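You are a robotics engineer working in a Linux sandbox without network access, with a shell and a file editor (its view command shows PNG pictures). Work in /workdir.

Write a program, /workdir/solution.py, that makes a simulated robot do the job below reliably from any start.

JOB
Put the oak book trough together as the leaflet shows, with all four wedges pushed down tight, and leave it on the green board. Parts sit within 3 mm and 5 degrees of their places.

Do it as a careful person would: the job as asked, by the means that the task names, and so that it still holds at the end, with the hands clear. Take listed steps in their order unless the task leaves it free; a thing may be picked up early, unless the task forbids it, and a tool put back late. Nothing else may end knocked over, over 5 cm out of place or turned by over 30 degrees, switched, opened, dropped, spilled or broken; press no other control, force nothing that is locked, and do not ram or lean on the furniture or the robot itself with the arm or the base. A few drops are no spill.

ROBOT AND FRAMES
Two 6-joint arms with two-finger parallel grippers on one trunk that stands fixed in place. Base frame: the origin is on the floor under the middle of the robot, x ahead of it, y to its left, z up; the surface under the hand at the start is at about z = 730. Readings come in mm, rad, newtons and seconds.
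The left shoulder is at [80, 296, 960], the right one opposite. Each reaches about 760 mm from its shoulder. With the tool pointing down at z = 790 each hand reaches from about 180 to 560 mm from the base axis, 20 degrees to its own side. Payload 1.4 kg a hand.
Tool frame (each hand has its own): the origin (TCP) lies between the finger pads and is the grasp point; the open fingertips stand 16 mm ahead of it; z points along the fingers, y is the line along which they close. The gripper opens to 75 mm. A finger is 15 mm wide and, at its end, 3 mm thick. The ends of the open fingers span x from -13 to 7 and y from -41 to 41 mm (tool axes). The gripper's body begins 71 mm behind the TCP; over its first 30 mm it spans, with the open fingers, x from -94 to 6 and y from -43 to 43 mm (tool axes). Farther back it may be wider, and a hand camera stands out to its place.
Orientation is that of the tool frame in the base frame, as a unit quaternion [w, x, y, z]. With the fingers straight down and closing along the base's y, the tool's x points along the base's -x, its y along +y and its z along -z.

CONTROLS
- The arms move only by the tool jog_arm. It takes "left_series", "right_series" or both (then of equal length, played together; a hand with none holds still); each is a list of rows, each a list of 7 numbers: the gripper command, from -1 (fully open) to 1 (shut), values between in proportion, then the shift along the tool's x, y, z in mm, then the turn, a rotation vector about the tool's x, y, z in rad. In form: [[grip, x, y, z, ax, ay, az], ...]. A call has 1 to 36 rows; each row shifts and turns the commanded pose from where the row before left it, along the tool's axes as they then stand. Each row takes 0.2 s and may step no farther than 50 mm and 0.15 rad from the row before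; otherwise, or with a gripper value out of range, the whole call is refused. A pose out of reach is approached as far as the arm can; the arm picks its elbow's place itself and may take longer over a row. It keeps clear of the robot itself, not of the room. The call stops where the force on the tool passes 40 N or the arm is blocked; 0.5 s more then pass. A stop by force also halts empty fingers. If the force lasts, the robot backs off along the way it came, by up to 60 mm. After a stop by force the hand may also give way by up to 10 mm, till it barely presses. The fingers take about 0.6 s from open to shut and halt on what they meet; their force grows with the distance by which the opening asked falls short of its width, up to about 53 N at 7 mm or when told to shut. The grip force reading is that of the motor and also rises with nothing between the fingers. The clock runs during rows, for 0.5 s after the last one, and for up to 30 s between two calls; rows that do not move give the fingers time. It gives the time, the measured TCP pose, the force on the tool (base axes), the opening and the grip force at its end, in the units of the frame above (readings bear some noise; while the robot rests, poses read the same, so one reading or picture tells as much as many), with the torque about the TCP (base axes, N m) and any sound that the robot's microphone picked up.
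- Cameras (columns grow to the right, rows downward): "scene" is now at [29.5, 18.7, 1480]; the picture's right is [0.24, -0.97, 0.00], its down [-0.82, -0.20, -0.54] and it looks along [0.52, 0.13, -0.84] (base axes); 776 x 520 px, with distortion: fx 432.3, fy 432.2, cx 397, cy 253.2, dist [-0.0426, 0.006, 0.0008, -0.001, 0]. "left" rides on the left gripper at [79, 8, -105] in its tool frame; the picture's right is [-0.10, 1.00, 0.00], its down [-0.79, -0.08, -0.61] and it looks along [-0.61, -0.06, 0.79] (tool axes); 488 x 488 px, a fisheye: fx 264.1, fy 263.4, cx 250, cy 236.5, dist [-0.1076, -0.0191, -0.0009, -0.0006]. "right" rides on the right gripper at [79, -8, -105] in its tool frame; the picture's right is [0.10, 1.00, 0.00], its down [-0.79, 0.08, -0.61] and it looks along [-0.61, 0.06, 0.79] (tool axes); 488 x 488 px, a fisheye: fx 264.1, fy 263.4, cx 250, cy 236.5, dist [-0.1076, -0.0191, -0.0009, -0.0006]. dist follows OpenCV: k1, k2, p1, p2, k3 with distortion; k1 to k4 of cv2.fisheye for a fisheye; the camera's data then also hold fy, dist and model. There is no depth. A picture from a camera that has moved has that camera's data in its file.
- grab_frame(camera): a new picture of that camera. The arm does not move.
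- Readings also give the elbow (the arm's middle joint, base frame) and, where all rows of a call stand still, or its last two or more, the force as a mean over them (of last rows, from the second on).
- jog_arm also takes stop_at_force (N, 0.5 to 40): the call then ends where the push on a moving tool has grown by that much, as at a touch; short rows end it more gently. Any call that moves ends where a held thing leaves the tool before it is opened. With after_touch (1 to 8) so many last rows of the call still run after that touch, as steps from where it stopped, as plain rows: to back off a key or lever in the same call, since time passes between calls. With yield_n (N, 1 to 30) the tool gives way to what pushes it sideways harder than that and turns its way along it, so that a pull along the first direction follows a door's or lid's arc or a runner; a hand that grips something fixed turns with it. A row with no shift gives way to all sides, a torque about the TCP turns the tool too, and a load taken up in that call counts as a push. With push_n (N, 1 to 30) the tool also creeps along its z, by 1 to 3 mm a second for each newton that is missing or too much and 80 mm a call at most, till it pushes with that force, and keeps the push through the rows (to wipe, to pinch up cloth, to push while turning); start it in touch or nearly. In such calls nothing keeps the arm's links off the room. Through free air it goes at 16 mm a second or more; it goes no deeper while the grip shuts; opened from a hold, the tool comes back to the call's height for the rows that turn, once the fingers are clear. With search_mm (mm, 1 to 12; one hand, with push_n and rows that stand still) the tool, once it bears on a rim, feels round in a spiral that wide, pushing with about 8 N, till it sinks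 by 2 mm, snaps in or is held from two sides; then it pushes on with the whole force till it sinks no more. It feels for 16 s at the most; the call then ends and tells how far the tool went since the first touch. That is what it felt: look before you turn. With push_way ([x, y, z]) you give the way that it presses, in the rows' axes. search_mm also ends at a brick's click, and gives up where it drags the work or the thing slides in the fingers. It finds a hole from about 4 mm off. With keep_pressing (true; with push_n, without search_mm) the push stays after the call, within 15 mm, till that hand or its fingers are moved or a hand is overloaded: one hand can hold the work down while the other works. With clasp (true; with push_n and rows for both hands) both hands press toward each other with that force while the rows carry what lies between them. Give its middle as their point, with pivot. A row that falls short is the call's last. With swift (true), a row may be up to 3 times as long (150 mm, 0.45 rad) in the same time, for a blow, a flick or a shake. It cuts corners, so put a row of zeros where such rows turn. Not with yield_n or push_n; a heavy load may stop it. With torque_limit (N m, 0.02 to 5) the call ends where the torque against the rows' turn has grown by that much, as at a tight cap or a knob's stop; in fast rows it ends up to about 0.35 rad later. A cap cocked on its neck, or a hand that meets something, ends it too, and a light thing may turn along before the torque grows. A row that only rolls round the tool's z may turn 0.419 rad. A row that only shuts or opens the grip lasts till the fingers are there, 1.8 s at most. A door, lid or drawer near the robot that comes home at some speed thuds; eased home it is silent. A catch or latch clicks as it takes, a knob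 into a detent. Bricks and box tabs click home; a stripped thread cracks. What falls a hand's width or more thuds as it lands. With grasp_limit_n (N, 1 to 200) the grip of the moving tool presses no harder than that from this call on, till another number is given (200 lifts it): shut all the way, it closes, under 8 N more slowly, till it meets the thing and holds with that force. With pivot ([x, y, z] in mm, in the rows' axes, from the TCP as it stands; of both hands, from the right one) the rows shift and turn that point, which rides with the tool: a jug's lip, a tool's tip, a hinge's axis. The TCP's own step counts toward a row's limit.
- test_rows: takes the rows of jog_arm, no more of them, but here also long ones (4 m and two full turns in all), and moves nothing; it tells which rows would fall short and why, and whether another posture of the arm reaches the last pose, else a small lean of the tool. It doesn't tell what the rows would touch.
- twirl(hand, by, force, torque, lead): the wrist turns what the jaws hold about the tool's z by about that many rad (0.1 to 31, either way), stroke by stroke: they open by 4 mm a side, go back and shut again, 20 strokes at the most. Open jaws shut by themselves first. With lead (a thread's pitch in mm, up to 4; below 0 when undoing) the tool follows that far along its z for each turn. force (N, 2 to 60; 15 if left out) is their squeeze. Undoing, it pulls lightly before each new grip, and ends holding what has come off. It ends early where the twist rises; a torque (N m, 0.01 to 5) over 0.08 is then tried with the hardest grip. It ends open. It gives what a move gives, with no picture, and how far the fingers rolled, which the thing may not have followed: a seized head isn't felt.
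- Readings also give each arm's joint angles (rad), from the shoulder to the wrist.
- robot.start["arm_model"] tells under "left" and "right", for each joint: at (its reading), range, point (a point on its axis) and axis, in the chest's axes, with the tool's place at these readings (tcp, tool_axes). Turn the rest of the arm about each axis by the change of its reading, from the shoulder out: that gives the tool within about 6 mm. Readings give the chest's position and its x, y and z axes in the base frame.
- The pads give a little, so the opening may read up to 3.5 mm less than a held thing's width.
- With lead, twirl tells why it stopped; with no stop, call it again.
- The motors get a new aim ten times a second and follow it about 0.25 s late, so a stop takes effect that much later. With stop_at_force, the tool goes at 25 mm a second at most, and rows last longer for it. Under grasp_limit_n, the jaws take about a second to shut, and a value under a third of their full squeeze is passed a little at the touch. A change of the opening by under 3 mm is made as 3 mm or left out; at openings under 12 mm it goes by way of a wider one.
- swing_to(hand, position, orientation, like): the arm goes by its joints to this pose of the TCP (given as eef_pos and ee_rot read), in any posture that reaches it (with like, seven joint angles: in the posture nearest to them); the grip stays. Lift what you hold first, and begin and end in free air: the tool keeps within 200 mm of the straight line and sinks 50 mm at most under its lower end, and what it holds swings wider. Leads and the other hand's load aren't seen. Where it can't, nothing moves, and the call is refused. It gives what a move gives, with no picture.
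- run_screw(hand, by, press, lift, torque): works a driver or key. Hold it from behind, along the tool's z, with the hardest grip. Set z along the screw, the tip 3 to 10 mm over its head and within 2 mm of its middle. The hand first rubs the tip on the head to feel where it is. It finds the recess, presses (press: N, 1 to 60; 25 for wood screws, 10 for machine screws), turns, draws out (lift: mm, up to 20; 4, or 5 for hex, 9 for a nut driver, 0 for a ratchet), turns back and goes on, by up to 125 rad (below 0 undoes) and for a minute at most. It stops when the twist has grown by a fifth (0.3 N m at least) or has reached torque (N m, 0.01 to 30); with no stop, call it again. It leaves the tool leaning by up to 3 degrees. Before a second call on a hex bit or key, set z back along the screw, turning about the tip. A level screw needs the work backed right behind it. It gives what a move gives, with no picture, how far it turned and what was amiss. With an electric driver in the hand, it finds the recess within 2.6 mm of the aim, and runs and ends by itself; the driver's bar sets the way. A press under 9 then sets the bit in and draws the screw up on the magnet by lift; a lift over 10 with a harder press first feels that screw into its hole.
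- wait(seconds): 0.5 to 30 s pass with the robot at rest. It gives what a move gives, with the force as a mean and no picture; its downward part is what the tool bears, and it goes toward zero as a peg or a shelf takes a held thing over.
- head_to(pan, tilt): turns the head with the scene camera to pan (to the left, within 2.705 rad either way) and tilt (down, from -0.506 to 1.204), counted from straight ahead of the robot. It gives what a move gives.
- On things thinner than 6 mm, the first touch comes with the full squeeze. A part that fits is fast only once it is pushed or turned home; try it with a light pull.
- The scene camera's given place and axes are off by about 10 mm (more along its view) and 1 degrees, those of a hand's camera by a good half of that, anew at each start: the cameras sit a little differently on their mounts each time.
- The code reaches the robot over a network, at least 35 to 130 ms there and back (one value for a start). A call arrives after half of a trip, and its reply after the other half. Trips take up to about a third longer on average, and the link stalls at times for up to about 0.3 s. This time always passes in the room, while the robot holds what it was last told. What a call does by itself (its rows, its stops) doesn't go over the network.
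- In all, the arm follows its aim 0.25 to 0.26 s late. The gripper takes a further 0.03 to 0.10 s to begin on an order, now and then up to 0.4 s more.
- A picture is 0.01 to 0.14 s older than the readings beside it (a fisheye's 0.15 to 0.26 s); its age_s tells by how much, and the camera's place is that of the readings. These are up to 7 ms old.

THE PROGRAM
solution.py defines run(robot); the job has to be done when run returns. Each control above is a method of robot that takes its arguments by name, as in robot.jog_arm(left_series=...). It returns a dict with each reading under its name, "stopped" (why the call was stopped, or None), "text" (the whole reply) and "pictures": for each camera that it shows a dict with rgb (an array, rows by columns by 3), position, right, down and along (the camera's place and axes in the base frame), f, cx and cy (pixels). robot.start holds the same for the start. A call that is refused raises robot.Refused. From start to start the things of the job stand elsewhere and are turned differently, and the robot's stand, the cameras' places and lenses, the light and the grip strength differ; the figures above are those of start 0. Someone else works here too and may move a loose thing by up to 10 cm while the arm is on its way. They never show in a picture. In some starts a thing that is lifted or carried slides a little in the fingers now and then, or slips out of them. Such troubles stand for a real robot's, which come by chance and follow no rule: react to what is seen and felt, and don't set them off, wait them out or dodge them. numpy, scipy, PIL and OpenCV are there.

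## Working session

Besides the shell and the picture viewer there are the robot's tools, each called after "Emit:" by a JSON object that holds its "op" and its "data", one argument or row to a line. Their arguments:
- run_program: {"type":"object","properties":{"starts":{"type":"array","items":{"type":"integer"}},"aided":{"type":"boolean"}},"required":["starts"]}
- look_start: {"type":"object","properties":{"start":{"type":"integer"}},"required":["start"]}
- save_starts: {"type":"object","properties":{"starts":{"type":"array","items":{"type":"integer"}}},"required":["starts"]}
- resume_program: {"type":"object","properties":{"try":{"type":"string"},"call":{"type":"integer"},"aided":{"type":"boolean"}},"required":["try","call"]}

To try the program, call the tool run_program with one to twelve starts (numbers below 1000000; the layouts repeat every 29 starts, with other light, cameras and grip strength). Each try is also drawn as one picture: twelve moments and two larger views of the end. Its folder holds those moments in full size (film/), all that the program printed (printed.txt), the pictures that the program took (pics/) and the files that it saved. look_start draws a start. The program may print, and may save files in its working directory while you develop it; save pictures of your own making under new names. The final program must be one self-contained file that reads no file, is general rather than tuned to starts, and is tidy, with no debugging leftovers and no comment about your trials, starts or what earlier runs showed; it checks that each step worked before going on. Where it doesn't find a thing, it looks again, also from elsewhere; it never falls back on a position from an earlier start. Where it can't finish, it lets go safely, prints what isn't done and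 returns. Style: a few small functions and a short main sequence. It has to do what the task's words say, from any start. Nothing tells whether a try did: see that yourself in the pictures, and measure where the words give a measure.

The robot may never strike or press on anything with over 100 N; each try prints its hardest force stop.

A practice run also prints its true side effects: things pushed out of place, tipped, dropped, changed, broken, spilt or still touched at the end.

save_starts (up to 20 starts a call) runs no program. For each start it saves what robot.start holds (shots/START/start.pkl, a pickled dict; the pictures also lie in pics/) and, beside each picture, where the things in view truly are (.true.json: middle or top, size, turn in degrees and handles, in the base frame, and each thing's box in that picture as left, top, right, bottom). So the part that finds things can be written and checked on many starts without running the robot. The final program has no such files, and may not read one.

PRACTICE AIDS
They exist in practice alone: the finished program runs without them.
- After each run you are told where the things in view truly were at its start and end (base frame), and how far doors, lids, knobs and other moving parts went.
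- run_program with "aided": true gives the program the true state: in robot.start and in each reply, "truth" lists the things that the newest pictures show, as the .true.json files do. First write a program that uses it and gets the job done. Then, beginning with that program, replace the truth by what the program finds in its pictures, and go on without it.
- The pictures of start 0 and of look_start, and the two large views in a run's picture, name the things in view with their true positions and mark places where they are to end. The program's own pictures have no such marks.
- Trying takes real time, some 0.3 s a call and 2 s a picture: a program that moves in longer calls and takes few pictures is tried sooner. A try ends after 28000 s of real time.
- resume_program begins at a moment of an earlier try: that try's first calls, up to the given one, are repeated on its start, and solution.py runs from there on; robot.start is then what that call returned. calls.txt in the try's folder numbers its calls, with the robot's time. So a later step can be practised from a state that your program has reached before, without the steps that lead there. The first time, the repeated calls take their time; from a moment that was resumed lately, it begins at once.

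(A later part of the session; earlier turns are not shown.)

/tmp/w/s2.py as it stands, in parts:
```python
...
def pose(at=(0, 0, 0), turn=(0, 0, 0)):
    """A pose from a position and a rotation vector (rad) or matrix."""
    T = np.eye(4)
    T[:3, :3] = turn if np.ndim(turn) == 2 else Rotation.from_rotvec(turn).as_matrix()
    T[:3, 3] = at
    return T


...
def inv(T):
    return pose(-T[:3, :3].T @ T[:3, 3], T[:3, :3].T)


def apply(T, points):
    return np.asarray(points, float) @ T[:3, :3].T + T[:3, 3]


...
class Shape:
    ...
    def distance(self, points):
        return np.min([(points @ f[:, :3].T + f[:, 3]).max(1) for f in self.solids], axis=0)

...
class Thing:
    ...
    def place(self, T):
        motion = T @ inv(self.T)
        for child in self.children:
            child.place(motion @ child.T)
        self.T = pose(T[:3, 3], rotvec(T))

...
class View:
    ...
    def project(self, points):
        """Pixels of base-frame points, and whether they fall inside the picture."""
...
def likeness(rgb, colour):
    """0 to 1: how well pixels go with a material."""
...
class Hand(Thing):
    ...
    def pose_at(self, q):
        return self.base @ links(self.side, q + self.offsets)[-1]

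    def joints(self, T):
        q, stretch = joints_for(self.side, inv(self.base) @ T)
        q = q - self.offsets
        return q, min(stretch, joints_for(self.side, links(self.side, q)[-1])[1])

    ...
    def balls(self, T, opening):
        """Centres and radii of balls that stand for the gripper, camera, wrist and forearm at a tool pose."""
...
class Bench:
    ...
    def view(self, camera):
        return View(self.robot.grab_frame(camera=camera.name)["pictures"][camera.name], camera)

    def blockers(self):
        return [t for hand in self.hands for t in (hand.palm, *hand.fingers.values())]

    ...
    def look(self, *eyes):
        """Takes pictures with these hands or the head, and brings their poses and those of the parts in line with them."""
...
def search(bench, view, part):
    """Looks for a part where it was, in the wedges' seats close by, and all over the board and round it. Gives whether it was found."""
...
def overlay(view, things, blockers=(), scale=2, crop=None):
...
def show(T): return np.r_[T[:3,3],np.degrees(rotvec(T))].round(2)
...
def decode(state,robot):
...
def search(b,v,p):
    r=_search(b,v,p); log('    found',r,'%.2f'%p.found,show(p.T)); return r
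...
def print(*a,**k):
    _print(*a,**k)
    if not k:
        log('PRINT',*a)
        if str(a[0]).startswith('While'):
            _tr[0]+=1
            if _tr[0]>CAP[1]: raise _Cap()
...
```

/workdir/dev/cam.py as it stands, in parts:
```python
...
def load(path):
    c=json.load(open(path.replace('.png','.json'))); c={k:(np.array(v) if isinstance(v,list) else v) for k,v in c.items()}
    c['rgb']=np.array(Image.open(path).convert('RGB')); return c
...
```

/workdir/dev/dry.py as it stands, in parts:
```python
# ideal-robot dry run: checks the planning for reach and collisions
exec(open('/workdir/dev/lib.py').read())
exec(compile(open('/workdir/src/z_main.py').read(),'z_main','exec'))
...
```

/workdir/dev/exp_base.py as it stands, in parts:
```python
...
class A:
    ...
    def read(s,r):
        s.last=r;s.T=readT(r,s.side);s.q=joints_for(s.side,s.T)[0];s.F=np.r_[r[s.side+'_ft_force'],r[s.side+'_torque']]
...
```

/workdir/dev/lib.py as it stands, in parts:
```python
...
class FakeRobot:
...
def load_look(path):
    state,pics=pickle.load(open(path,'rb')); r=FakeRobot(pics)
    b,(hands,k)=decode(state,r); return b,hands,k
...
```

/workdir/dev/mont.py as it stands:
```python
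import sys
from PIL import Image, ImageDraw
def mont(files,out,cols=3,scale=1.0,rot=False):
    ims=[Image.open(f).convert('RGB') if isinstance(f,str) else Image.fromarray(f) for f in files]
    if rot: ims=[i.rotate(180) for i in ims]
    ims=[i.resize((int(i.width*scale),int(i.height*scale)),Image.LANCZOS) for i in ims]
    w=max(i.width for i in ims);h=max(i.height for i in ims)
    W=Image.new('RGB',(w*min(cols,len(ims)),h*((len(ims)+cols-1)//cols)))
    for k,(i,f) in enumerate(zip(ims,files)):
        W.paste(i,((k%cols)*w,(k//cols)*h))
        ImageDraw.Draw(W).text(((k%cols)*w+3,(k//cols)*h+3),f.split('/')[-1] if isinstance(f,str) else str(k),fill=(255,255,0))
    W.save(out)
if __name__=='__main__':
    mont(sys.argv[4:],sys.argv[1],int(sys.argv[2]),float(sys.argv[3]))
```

```bash
cd /workdir; grep -A22 -m1 "^find_again" runs/037_start100/log.txt | cut -c1-170; grep -A12 -m1 "^find_again" runs/037_start97/log.txt | cut -c1-170; grep wedge runs/037_start100/truth.txt | tail -3; ls runs/037_start100/s*.pkl
```

```text
find_again
search wedge
    found True 0.71 [194.91 298.25 733.79 -68.61  69.66  68.67]
fasten right hand shelf
supply_wedge right hand shelf
  choose best_grasp [  0.    11.    66.   100.84 100.84 -41.77] -18.30 (0.0s)
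  choose best_grasp [-12.5    0.    22.01   0.    90.04  -0.  ] -1.81 (0.0s)
  choose best_grasp [-12.5    0.    22.01   0.    70.04  -0.  ] -2.97 (0.0s)
  choose best_grasp [-12.5    0.    22.01   0.    90.04  -0.  ] -1.81 (0.0s)
PRINT While wedging the shelf on the right: the left hand cannot get at the wedge
recover False
park left hand
park right hand
find_again
fasten right hand shelf
supply_wedge right hand shelf
  choose best_grasp [  0.    11.    66.   100.84 100.84 -41.77] -18.38 (0.0s)
  choose best_grasp [-12.5    0.    22.01   0.    90.06  -0.  ] -1.82 (0.0s)
  choose best_grasp [-12.5    0.    22.01   0.    70.06  -0.  ] -3.00 (0.0s)
  choose best_grasp [-12.5    0.    22.01   0.    90.06  -0.  ] -1.82 (0.0s)
PRINT While wedging the shelf on the right: the left hand cannot get at the wedge
recover True
park left hand
find_again
search wedge
    found False 0.00 [ 490.44  -13.15  753.74    1.06 -124.01  130.21]
  choose viewpoints [ 326.49  233.32  930.      0.2  -170.      0.02] 0.96 (0.0s)
  look 139 t=737 (0.2s) 0.93 l[ 2.2  0.5 -0.2 -0.1 -0.7 -0.2] s0.93/111 r1.00/78 e0.92/72 e0.95/62 b1.00/21 w0.85/13
search wedge
    found True 0.77 [203.61 157.73 729.99   0.11   0.   176.41]
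fasten right hand shelf
supply_wedge right hand shelf
  choose best_grasp [  0.    11.    66.   100.84 100.84 -41.77] -2.64 (0.0s)
  choose best_grasp [   0.     -7.     42.5  -100.84 -100.84  -41.77] -2.09 (0.0s)
  choose best_grasp [   0.      7.     42.5   100.84 -100.84   41.77] -3.48 (0.0s)
  choose best_grasp [   0.     -7.     42.5  -100.84 -100.84  -41.77] -2.09 (0.0s)
137 698.1 dark wedge [ 361. -134.  754.] [17.0, 8.0, 64.0] -5.0
137 698.1 dark wedge [ 463. -263.  777.] [17.0, 8.0, 64.0] -97.0
138 703.2 dark wedge [ 362. -134.  747.] [17.0, 8.0, 64.0] -42.0
runs/037_start100/s000.pkl
runs/037_start100/s139.pkl
```

```bash
cd /workdir; for n in 101 102 103 104; do echo "== $n"; grep -B7 -A1 "PRINT While" runs/037_start$n/log.txt | grep -v "^  *aim" | cut -c1-180; done
```

```text
== 101
  look 5 t=51 (0.2s) 0.95 l[-1.  -3.3  1.  -0.2 -0.6  0. ] s0.98/126 e0.00/13 e0.96/135
  look 6 t=54 (0.2s) 1.00 l[ 1.4 -1.2 -0.9  0.   0.2 -0.1] s0.99/131 e1.00/163
  look 7 t=57 (0.2s) 0.98 l[0.1 0.  0.9 0.1 0.3 0.3] s0.99/132 e0.96/187
  look 8 t=59 (0.2s) 0.98 l[ 0.2 -0.  -0.3  0.1  0.   0.2] s0.99/127 e0.97/199
bring_together shelf
  choose bring_together [413.52 278.48 740.     0.     0.    11.22] 0.81 (2.6s)
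  choose make_way  1.00 (0.1s)
PRINT While putting the shelf on: the arm was stopped: stopped in row 6 (right hand): the held thing left the tool; the commanded pose is now the measured one
recover False
--
  look 108 t=558 (0.3s) 0.96 l[ 0.2  0.2 -0.5 -0.1  0.   0. ] s1.00/216 r0.97/147 e0.98/63 e0.96/192 w0.62/24 w0.73/30
bring_together end
  choose bring_together [356.09 157.24 740.     0.     0.     1.22] 1.00 (0.0s)
  choose make_way  0.96 (0.0s)
lift left hand 8
  look 109 t=563 (0.5s) 0.97 l[-0.1  0.1 -0.3  0.3  0.1  0. ] s1.00/208 r0.98/165 e0.97/75 e0.93/155 w1.00/24
  look 110 t=565 (0.5s) 0.96 l[-0.3  0.5 -0.3  0.2 -0.   0.1] s1.00/213 r0.96/165 e0.96/103 e0.94/168 b0.89/19 w0.72/25
PRINT While putting the end on: the end has slid in the left hand
recover False
== 102
start_end end
level
  look 97 t=516 (1.5s) 0.92 l[-0.2  0.2 -0.5  0.  -0.1  0.1] r[-0.1  1.9 -0.9  0.1 -0.2  0. ] h[ 0.   0.  -0.1  0.   0.  -0. ] s0.99/404 r0.78/306 e0.92/222 e0.93/151 b1.00/44 w0.3
       tilt -3.1 s L0.3 [-2.7 -9.8] R65.0 r L0.9 [-2.8 -0. ] R66.5 ws+1 -0.5 wr+1 -2.0
feed end [0. 0.] (-21.0, 9.0, 39.2) 
  look 98 t=516 (0.8s) 0.93 r[ 0.   0.1 -0.  -0.   0.  -0. ] l[ 0.  -0.1  0.1  0.   0.   0. ] h[ 0.  0. -0. -0. -0.  0.] s0.99/406 r0.83/302 e0.90/220 e0.94/143 b1.00/44 w0.36/22 w
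       tilt -3.1 s L0.3 [-2.7 -9.8] R64.9 r L0.8 [-2.9 -0. ] R66.4 ws+1 -0.5 wr+1 -2.0
PRINT While putting the end on: the end has slid in the right hand
recover False
--
       tilt 8.5 s L0.4 [-0.4 10.7] r L0.9 [-0.  -5.3] ws+1 -0.5 wr+1 -2.0
  look 105 t=560 (0.2s) 0.96 r[ 0.1 -0.7 -0.2  0.  -0.  -0.1] s0.98/166 r0.90/168 e0.99/160 e0.98/46 b0.97/87 w1.00/30 w1.00/22
       tilt 8.4 s L0.4 [-0. 10.] r L1.0 [-0.6 -5.4] ws+1 -0.5 wr+1 -2.0
  look 106 t=563 (0.3s) 0.95 r[-0.6  0.2 -0.4  0.1  0.1 -0.1] s1.00/167 r0.89/176 e0.94/185 e1.00/29 b0.99/69 w1.00/36 w1.00/32
  look 107 t=568 (0.2s) 0.95 r[ 0.1 -0.1 -0.4 -0.  -0.   0.1] s1.00/162 r0.90/170 e0.94/199 e0.85/27 b0.99/69 w1.00/40 w1.00/36
lift right hand 8
  look 108 t=572 (0.5s) 0.95 r[ 0.4 -0.6 -0.1  0.  -0.1 -0.2] s0.99/158 r0.88/189 e0.96/163 e0.94/32 b0.98/57 w1.00/39 w1.00/33
PRINT While putting the end on: the end has slid in the right hand
recover False
== 103
  choose make_way  1.00 (0.0s)
  look 77 t=381 (0.6s) 0.91 r[-1.4  2.9  1.  -0.1  0.3  0.1] s0.92/194 r0.99/215 e0.97/32 e0.92/60 w1.00/35
take left hand wedge
  choose come_near  1.00 (0.0s)
  look 78 t=387 (0.3s) 0.92 l[-4.8  0.5 -0.5  0.8  0.7  0.6] s1.00/108 r0.98/125 e0.87/154 b0.88/43 w0.70/57
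       tilt 8.1 s L0.0 [3.7 9.3] r L1.0 [  4.1 -13.2] ws+1 -1.6
  look 79 t=391 (0.4s) 0.95 l[-1.6 -1.7 -0.5  0.   0.  -0.3] s0.94/109 r0.99/127 e0.90/170 b0.96/49 w0.97/75
PRINT While wedging the rail on the left: the wedge has moved
recover False
== 104
  choose best_grasp [-18.   0.  98.   0. 130.   0.] -6.73 (0.0s)
  choose best_grasp [-18.   0.  98.   0. 145.   0.] 1.00 (0.0s)
take left hand end
  choose come_near  1.00 (0.0s)
  look 13 t=92 (0.2s) 0.97 l[-3.  -2.2 -0.6 -0.7 -0.4 -0.7] s0.99/132 r1.00/20 e0.94/145
  look 14 t=95 (0.2s) 1.00 l[ 0.1  0.3 -0.1  0.2  0.1  0.1] s0.99/134 r1.00/25 e0.99/158
  look 15 t=99 (0.2s) 1.00 l[ 0.9 -1.1 -0.6  0.   0.1  0. ] s1.00/124 e1.00/183
PRINT While putting the shelf on: the arm was stopped: stopped in row 1 (right hand): the held thing left the tool; the commanded pose is now the measured one
recover False
--
  choose best_grasp [   0.    -50.      9.   -104.09  104.09   37.89] 1.00 (0.0s)
  choose best_grasp [  0.     0.     9.   104.09 104.09 -37.89] 1.00 (0.0s)
  choose best_grasp [   0.    -50.      9.   -104.09  104.09   37.89] 1.00 (0.0s)
take right hand shelf
  choose come_near  1.00 (0.0s)
  look 16 t=125 (0.3s) 0.99 r[-0.8  1.2  1.7  0.1  0.   0.2] s1.00/248 r0.97/164 e0.99/137
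  look 17 t=135 (0.2s) 0.95 r[-1.3  0.5 -0.8  0.1 -0.  -0.1] s0.97/231 r0.93/145 e0.93/136
PRINT While putting the shelf on: the arm was stopped: stopped in row 4 (right hand): the force on the tool passed its limit at 40 N (the readings are from after the stop); the com
recover False
```

```bash
cd /workdir; grep "trough end" runs/037_start102/truth.txt | awk '$2>470 && $2<580'; grep "trough end" runs/037_start101/truth.txt | awk '$2>540 && $2<580'; grep shelf runs/037_start104/truth.txt | head -12; grep -A24 -m1 "^find_again" runs/037_start104/log.txt | cut -c1-150;  python3 dev/mont.py /tmp/b.png 3 0.6 runs/037_start104/v01{6,7}_right.jpg runs/037_start102/v10{7,8}_right.jpg runs/037_start103/v07{8,9}_left.jpg
```

```text
90 489.4 trough end [ 419. -150.  817.] [18.0, 140.0, 135.0] -89.0
94 508.2 trough end [372. 220. 814.] [18.0, 140.0, 135.0] -90.0
94 508.2 trough end [ 418. -150.  817.] [18.0, 140.0, 135.0] -89.0
95 510.4 trough end [345. 220. 815.] [18.0, 140.0, 135.0] -79.0
96 513.7 trough end [346. 216. 808.] [18.0, 140.0, 135.0] -79.0
97 515.8 trough end [346. 217. 808.] [18.0, 140.0, 135.0] -79.0
97 515.8 trough end [407. -80. 809.] [18.0, 140.0, 135.0] -80.0
99 525.2 trough end [348. 209. 809.] [18.0, 140.0, 135.0] -79.0
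99 525.2 trough end [ 413. -107.  809.] [18.0, 140.0, 135.0] -80.0
100 530.1 trough end [349. 204. 809.] [18.0, 140.0, 135.0] -79.0
101 538.0 trough end [ 413. -109.  813.] [18.0, 140.0, 135.0] -80.0
102 541.1 trough end [ 411. -111.  808.] [18.0, 140.0, 135.0] -79.0
103 546.0 trough end [ 411. -110.  808.] [18.0, 140.0, 135.0] -79.0
108 571.8 trough end [ 410. -108.  808.] [18.0, 140.0, 135.0] -80.0
109 575.1 trough end [ 415. -102.  819.] [18.0, 140.0, 135.0] -80.0
110 578.6 trough end [ 409. -107.  809.] [18.0, 140.0, 135.0] -80.0
105 544.2 trough end [ 469. -139.  811.] [18.0, 140.0, 135.0] -89.0
109 563.0 trough end [353. 174. 809.] [18.0, 140.0, 135.0] -88.0
109 563.0 trough end [ 471. -138.  841.] [18.0, 140.0, 135.0] -89.0
110 565.4 trough end [357. 172. 813.] [18.0, 140.0, 135.0] -88.0
110 565.4 trough end [ 471. -138.  840.] [18.0, 140.0, 135.0] -89.0
111 567.7 trough end [359. 181. 814.] [18.0, 140.0, 135.0] -88.0
111 567.7 trough end [ 470. -138.  840.] [18.0, 140.0, 135.0] -89.0
112 570.7 trough end [358. 181. 809.] [18.0, 140.0, 135.0] -88.0
114 577.5 trough end [358. 176. 809.] [18.0, 140.0, 135.0] -88.0
0 10.9 trough shelf [562. 102. 749.] [328.0, 58.0, 18.0] -89.0
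4 46.8 trough shelf [560. 102. 750.] [328.0, 58.0, 18.0] -89.0
5 49.3 trough shelf [523. 102. 750.] [328.0, 58.0, 18.0] -101.0
6 52.2 trough shelf [525. 102. 750.] [328.0, 58.0, 18.0] -101.0
7 57.7 trough shelf [525. 102. 749.] [328.0, 58.0, 18.0] -101.0
12 86.4 trough shelf [522. 100. 763.] [328.0, 58.0, 18.0] -101.0
14 95.2 trough shelf [522. 100. 764.] [328.0, 58.0, 18.0] -101.0
16 117.5 trough shelf [519.  94. 749.] [328.0, 58.0, 18.0] -101.0
17 135.2 trough shelf [520.  94. 749.] [328.0, 58.0, 18.0] -101.0
21 171.8 trough shelf [517.  93. 769.] [328.0, 58.0, 18.0] -101.0
22 177.2 trough shelf [518.  93. 769.] [328.0, 58.0, 18.0] -101.0
23 180.1 trough shelf [518.  94. 770.] [328.0, 58.0, 18.0] -101.0
find_again
search shelf
    found True 0.99 [521.37  83.72 750.25  -0.76   0.24 -12.18]
join shelf
  choose best_grasp [   0.    -50.      9.   -104.09  104.09   37.89] 1.00 (0.0s)
  choose best_grasp [  0.     0.     9.   104.09 104.09 -37.89] 1.00 (0.0s)
  choose best_grasp [   0.    -50.      9.   -104.09  104.09   37.89] 1.00 (0.0s)
take right hand shelf
  choose come_near  1.00 (0.0s)
  look 16 t=125 (0.3s) 0.99 r[-0.8  1.2  1.7  0.1  0.   0.2] s1.00/248 r0.97/164 e0.99/137
  look 17 t=135 (0.2s) 0.95 r[-1.3  0.5 -0.8  0.1 -0.  -0.1] s0.97/231 r0.93/145 e0.93/136
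PRINT While putting the shelf on: the arm was stopped: stopped in row 4 (right hand): the force on the tool passed its limit at 40 N (the readings are
recover False
park left hand
park right hand
find_again
join shelf
  choose best_grasp [   0.    -50.      9.   -104.09  104.09   37.89] 1.00 (0.0s)
  choose best_grasp [  0.     0.     9.   104.09 104.09 -37.89] 1.00 (0.0s)
  choose best_grasp [   0.    -50.      9.   -104.09  104.09   37.89] 1.00 (0.0s)
take right hand shelf
  choose come_near  1.00 (0.0s)
  look 18 t=156 (0.2s) 0.96 r[ 1.3 -1.5  0.7 -0.  -0.1 -0.1] s1.00/235 r0.91/155 e0.94/139
  look 19 t=160 (0.2s) 0.98 r[ 0.2 -0.1 -0.4 -0.1 -0.  -0. ] s1.00/231 r0.94/146 e0.98/140
  look 20 t=168 (0.2s) 0.98 r[-0.6  1.2 -0.4  0.1  0.   0. ] s0.99/209 r0.99/129 e1.00/122
```

View /tmp/b.png

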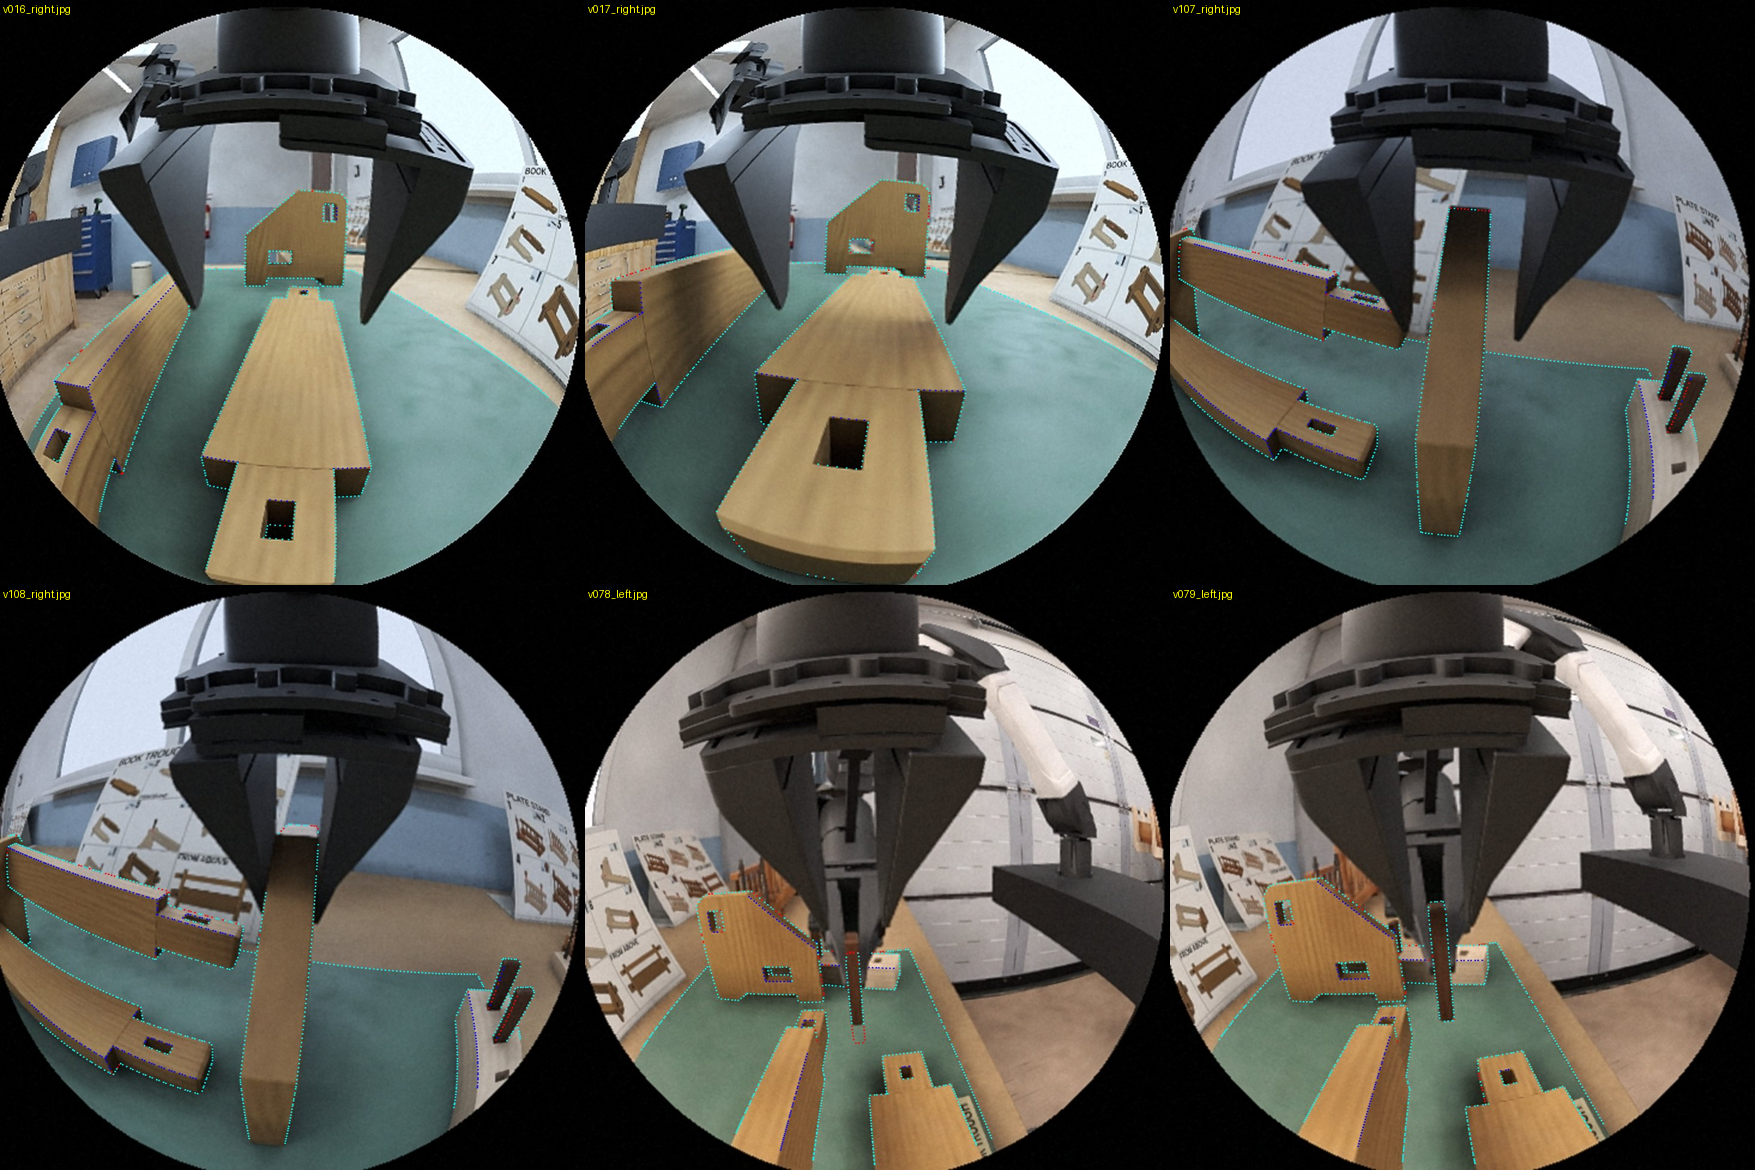

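```bash
cd /workdir; awk '$1=="right" && $2>122 && $2<170 {printf "%s  aim-q:", $2; for(i=3;i<=8;i++) printf " %.3f", $i-$(i+6); printf "  q:"; for(i=9;i<=14;i++) printf " %.2f", $i; printf "  F %s %s %s\n",$15,$16,$17}' runs/037_start104/joints.txt | uniq; grep -E " 13[5-9]\.[0-9] s" runs/037_start104/calls.txt | cut -c1-250;  awk '$1=="right" && $2>560 && $2<580 {print $2, $15,$16,$17,$21,$22}' runs/037_start102/joints.txt | uniq; for n in 97 98 99 100 101 102 103 104 105 106 108; do awk -v n=$n '$1=="right" && $21>15 && $21<19 && $22>10 {s+=$22;c++} END{print n, s/c}' runs/037_start$n/joints.txt; done
```

```text
123.8  aim-q: -0.000 -0.022 -0.016 -0.007 -0.011 0.008  q: 0.57 0.99 1.11 0.58 1.11 -0.63  F 1.6 0.8 0.7
125.4  aim-q: -0.000 -0.022 -0.016 -0.007 -0.011 0.008  q: 0.57 0.99 1.12 0.58 1.11 -0.63  F 0.8 1.1 0.2
127.4  aim-q: -0.000 0.002 -0.025 -0.024 -0.004 0.002  q: 0.56 1.02 1.19 0.47 1.09 -0.63  F -3.8 -2.0 1.9
128.3  aim-q: 0.000 0.003 -0.021 -0.004 -0.007 -0.004  q: 0.56 1.02 1.19 0.44 1.09 -0.63  F -0.3 -0.8 3.5
129.3  aim-q: 0.000 -0.000 -0.014 -0.011 -0.008 0.002  q: 0.56 1.02 1.19 0.43 1.09 -0.63  F 0.0 -1.1 3.7
130.3  aim-q: -0.001 -0.006 -0.013 -0.009 -0.009 0.001  q: 0.56 1.02 1.20 0.42 1.09 -0.63  F 2.1 0.7 2.2
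131.3  aim-q: -0.001 -0.013 -0.009 -0.016 -0.007 -0.003  q: 0.56 1.02 1.20 0.42 1.09 -0.62  F -1.6 -1.0 0.6
132.3  aim-q: 0.000 -0.016 -0.009 -0.014 -0.006 -0.002  q: 0.56 1.02 1.20 0.41 1.09 -0.63  F -1.6 -1.3 1.4
133.3  aim-q: 0.000 -0.018 -0.011 -0.014 -0.005 0.003  q: 0.56 1.02 1.20 0.41 1.09 -0.63  F 3.7 2.4 0.3
134.3  aim-q: 0.002 -0.023 -0.008 -0.017 -0.008 0.001  q: 0.56 1.02 1.20 0.41 1.09 -0.63  F -4.0 -2.7 1.1
135.2  aim-q: 0.001 -0.021 -0.007 -0.015 -0.007 0.001  q: 0.56 1.02 1.20 0.41 1.08 -0.63  F -7.9 -3.6 0.5
136.8  aim-q: 0.001 -0.008 -0.020 -0.016 -0.005 0.003  q: 0.56 1.07 1.17 0.41 1.08 -0.64  F 0.4 -0.7 0.4
137.6  aim-q: -0.000 0.000 -0.000 0.000 -0.000 -0.000  q: 0.56 1.07 1.17 0.41 1.08 -0.64  F -0.9 -1.4 0.3
138.8  aim-q: -0.000 0.000 -0.000 0.000 -0.000 -0.000  q: 0.56 1.07 1.17 0.41 1.08 -0.64  F -0.3 0.0 -0.2
140.0  aim-q: -0.000 0.000 -0.000 0.000 -0.000 -0.000  q: 0.56 1.07 1.17 0.41 1.08 -0.64  F 0.0 -0.3 -0.6
141.8  aim-q: -0.003 -0.016 0.003 0.008 -0.004 -0.004  q: 0.52 0.95 1.27 0.43 1.06 -0.67  F 2.5 1.0 -1.1
147.6  aim-q: 0.002 0.008 -0.001 0.002 0.001 -0.006  q: -0.61 -0.06 1.77 1.34 1.15 -1.33  F -1.3 1.7 -0.7
154.4  aim-q: 0.004 0.005 -0.007 0.004 0.000 0.011  q: 0.56 0.96 1.09 0.56 1.08 -0.64  F -2.7 -1.5 -0.1
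155.6  aim-q: 0.004 0.004 -0.006 0.003 0.000 0.011  q: 0.56 0.96 1.09 0.56 1.08 -0.64  F -2.6 -2.0 0.0
157.7  aim-q: 0.005 0.006 -0.007 -0.012 -0.001 0.004  q: 0.56 1.01 1.14 0.47 1.08 -0.64  F -3.7 -2.2 1.2
158.7  aim-q: -0.001 -0.007 -0.003 0.003 -0.008 0.000  q: 0.56 1.03 1.14 0.46 1.09 -0.64  F -2.9 -2.0 -0.6
159.7  aim-q: 0.000 -0.011 0.002 -0.011 -0.004 -0.001  q: 0.56 1.04 1.13 0.47 1.08 -0.63  F -3.5 -2.0 -1.2
161.4  aim-q: 0.000 -0.003 0.016 -0.023 -0.009 0.000  q: 0.56 1.06 1.15 0.41 1.08 -0.63  F -0.8 -1.1 1.3
162.4  aim-q: 0.001 -0.026 0.023 -0.008 0.001 0.001  q: 0.56 1.10 1.12 0.42 1.07 -0.64  F -2.5 -1.1 -0.8
163.4  aim-q: -0.001 -0.009 0.004 -0.001 -0.003 0.003  q: 0.56 1.09 1.12 0.43 1.07 -0.64  F -5.1 -2.3 -0.9
164.4  aim-q: -0.002 -0.010 0.003 -0.001 -0.004 -0.000  q: 0.56 1.09 1.12 0.44 1.07 -0.64  F -3.6 -2.8 -0.8
165.4  aim-q: -0.001 -0.009 -0.001 0.005 -0.007 -0.003  q: 0.56 1.09 1.12 0.43 1.08 -0.64  F 2.9 1.6 -0.4
166.3  aim-q: 0.001 -0.012 0.005 0.000 -0.005 -0.002  q: 0.56 1.09 1.12 0.44 1.08 -0.64  F -1.3 -0.4 -0.6
167.3  aim-q: -0.001 -0.013 0.008 -0.002 0.002 0.002  q: 0.56 1.09 1.11 0.44 1.07 -0.64  F 3.5 1.8 -0.7
168.3  aim-q: -0.000 -0.007 -0.003 0.007 -0.001 -0.003  q: 0.56 1.09 1.12 0.44 1.08 -0.64  F 1.0 -0.1 -0.6
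92 135.2 s jog_arm
93 135.3 s grab_frame
94 136.8 s jog_arm
95 137.6 s swing_to
96 138.8 s jog_arm
560.4 0.6 0.1 -2.3 45.8 0.1
562.4 -1.7 -1.9 -1.2 45.8 0.1
563.4 -0.4 -1.0 0.5 45.8 0.2
565.3 0.3 0.5 -0.9 45.8 0.0
566.3 0.4 0.4 -1.0 45.8 0.2
567.3 -2.2 -1.7 -1.3 45.8 0.1
568.3 -1.0 -1.0 0.5 45.8 0.0
570.4 -1.0 -1.1 0.0 17.7 52.9
571.8 0.7 -0.4 0.0 17.8 53.2
573.7 -0.1 -0.3 0.1 17.8 52.5
575.1 -0.5 0.7 -2.3 17.8 53.0
577.4 -1.2 -0.7 -2.1 17.8 53.2
578.6 -1.6 -0.7 1.1 17.8 52.5
97 50.9943
98 53.9855
99 55.015
100 55.9735
101 54.9986
102 53.007
103 59.9
104 55.958
105 53
106 53.9952
108 57.9697
```

```bash
cd /workdir; cat > /tmp/g4.py <<'EOF'
exec(open('/workdir/dev/lib.py').read())
for k in (16,17,18,19,20):
    b,hands,_=load_look('/workdir/runs/037_start104/k%03d.pkl'%k); b.look(*hands); h=b.right
    def rep(T,tag):
        cen,rad=h.balls(T,75); o=[]
        for p in b.parts[:5]:
            d=p.shape.distance(apply(inv(p.T),cen))-rad; o.append('%s %.0f(%d)'%(p.name,d.min(),d.argmin()))
        print(k,tag,show(inv(b.shelf.T)@T),*o,'low',(cen[:,2]-rad).min().round())
    rep(h.T,'')
    if k==17:
        for l in open('/workdir/runs/037_start104/joints.txt'):
            l=l.split()
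            if l[0]=='right' and l[1]=='136.8': rep(h.pose_at(np.array(l[8:14],float)),'stop')
        print(h.lead,h.offsets)
b,_,_=load_look('/workdir/runs/037_start100/s139.pkl') if 0 else (0,0,0)
EOF
python3 /tmp/g4.py; python3 - <<'EOF'
exec(open('/workdir/dev/lib.py').read())
state,pics=pickle.load(open('/workdir/runs/037_start100/s139.pkl','rb')); r=FakeRobot(pics); b,_=decode(state,r)
v=b.view(b.head.camera); im=overlay(v,[b.board]+b.parts,b.blockers(),3)[500:1300,700:2000]; cv2.imwrite('/tmp/a.png',im[:,:,::-1])
print([show(w.T) for w in b.wedges])
EOF
```

```text
16  [  -8.74  -55.91   56.99 -105.78  107.14   37.07] shelf 30(71) rail 25(17) end 10(188) end 240(49) block 88(188) low 788.0
17  [  -4.3   -54.17   25.58 -103.62  104.68   38.39] shelf 4(70) rail 16(47) end 10(188) end 244(49) block 88(188) low 758.0
17 stop [  -4.31  -54.52    7.49 -104.75  105.14   38.17] shelf 4(70) rail 9(67) end 10(188) end 243(49) block 88(188) low 739.0
[[0.01 0.03 0.02 0.01 0.02 0.02]
 [0.01 0.06 0.04 0.03 0.03 0.01]] [-0.01  0.01 -0.   -0.01 -0.01 -0.05]
18  [   5.66  -48.64   83.12 -103.81  102.53   37.49] shelf 57(3) rail 44(9) end 13(188) end 241(49) block 91(188) low 815.0
19  [   0.2   -49.91   34.23 -104.36  104.57   37.89] shelf 9(70) rail 24(47) end 14(188) end 239(49) block 92(188) low 766.0
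20  [  -0.46  -48.94    9.9  -104.89  104.76   38.6 ] shelf 8(70) rail 13(67) end 15(188) end 238(49) block 93(188) low 741.0
[array([348.13, 233.38, 745.91,  -4.74,  -1.13,   9.98]), array([413.11, 244.54, 815.81,  -3.91,  -2.24,  10.8 ]), array([193.96, 297.33, 733.78, -67.41,  70.38,  67.5 ]), array([ 463.37, -254.65,  745.23,   -0.22,   -0.26,   -7.17])]
```

View /tmp/a.png

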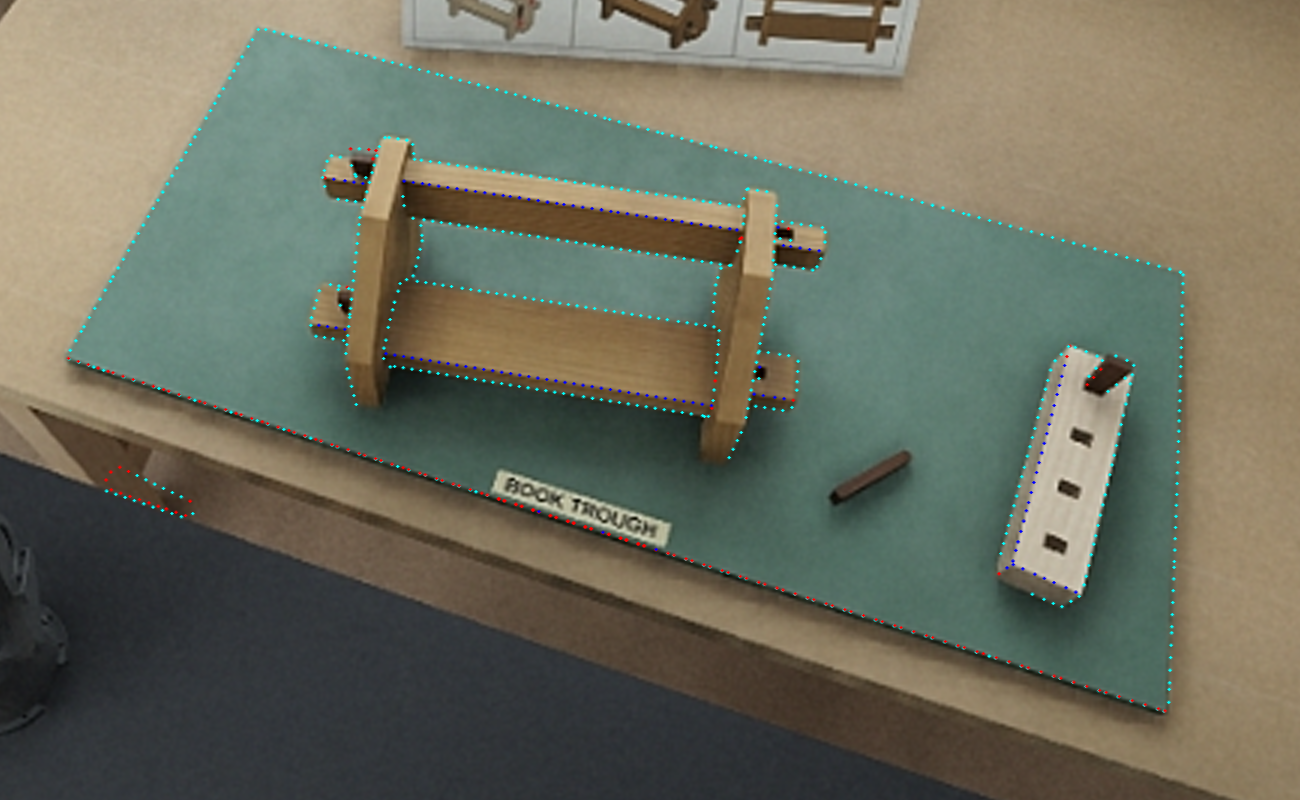

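```bash
cd /workdir; cat > /tmp/g5.py <<'EOF'
exec(open('/workdir/dev/lib.py').read())
state,pics=pickle.load(open('/workdir/runs/037_start100/s139.pkl','rb')); r=FakeRobot(pics); b,_=decode(state,r)
v=b.view(b.head.camera); w=b.wedges[2]; w.place(pose((413,-169,744.8),np.radians([-81.81,-34.34,36.32]))); w.found=0
_bf=best_fit
def best_fit(views,things,thing,seeds,*a,**k):
    seeds=list(seeds)
    for s in seeds:
        r=_bf(views,things,thing,[s],*a,**k); print(apply(s,(0,0,32)).round(),s[:3,2].round(1),'->',apply(thing.T,(0,0,32)).round(),'%.2f/%d'%(r,thing.in_view))
    return _bf(views,things,thing,seeds,*a,**k)
print(search(b,v,w))
px=v.project(np.array([[362,-134,747.]]))[0][0].round().astype(int); print(v.rgb[px[1]-4:px[1]+5,px[0]].round(), likeness(v.rgb[px[1]-4:px[1]+5,px[0]],'dark').round(2))
EOF
python3 /tmp/g5.py
```

```text
[ 390. -147.  747.] [-0.7  0.7  0.1] -> [ 386. -149.  747.] 0.40/20
[ 390. -147.  747.] [-0.7  0.7  0.1] -> [ 386. -149.  747.] 0.40/20
[195. 336. 734.] [ 0.1 -1.   0. ] -> [195. 338. 734.] 0.68/22
[218. 376. 734.] [-0.2  1.   0. ] -> [219. 376. 734.] 0.45/22
[195. 332. 734.] [-0.  1.  0.] -> [195. 330. 734.] 0.71/21
[210. 396. 734.] [-0.4 -0.9  0. ] -> [208. 393. 734.] 0.57/21
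[228. 160. 737.] [-0.  -1.   0.1] -> [227. 158. 737.] 0.59/22
[218. 380. 737.] [-0.2  1.   0.1] -> [218. 383. 737.] 0.48/21
[228. 204. 737.] [-0.   1.   0.1] -> [226. 206. 737.] 0.58/26
[229. 124. 737.] [-0.  -1.   0.1] -> [227. 120. 737.] 0.44/25
[218. 392. 737.] [ 0.  -1.   0.1] -> [218. 391. 737.] 0.60/20
[218. 380. 737.] [-0.1  1.   0.1] -> [218. 376. 737.] 0.50/22
[218. 376. 737.] [ 0.2 -1.   0.1] -> [220. 376. 737.] 0.45/20
[210. 404. 737.] [-0.4 -0.9  0.1] -> [210. 404. 737.] 0.65/20
[206. 384. 762.] [0. 0. 1.] -> [206. 386. 762.] 0.53/15
[206. 384. 762.] [0. 0. 1.] -> [205. 383. 762.] 0.53/15
[202. 380. 762.] [0. 0. 1.] -> [202. 378. 762.] 0.56/16
[202. 380. 762.] [0. 0. 1.] -> [203. 382. 762.] 0.47/15
True
[[83. 64. 52.]
 [77. 61. 50.]
 [59. 49. 40.]
 [40. 39. 31.]
 [42. 50. 43.]
 [47. 60. 54.]
 [47. 62. 56.]
 [47. 63. 57.]
 [49. 66. 59.]] [0.79 0.8  0.76 0.14 0.01 0.   0.   0.   0.  ]
```

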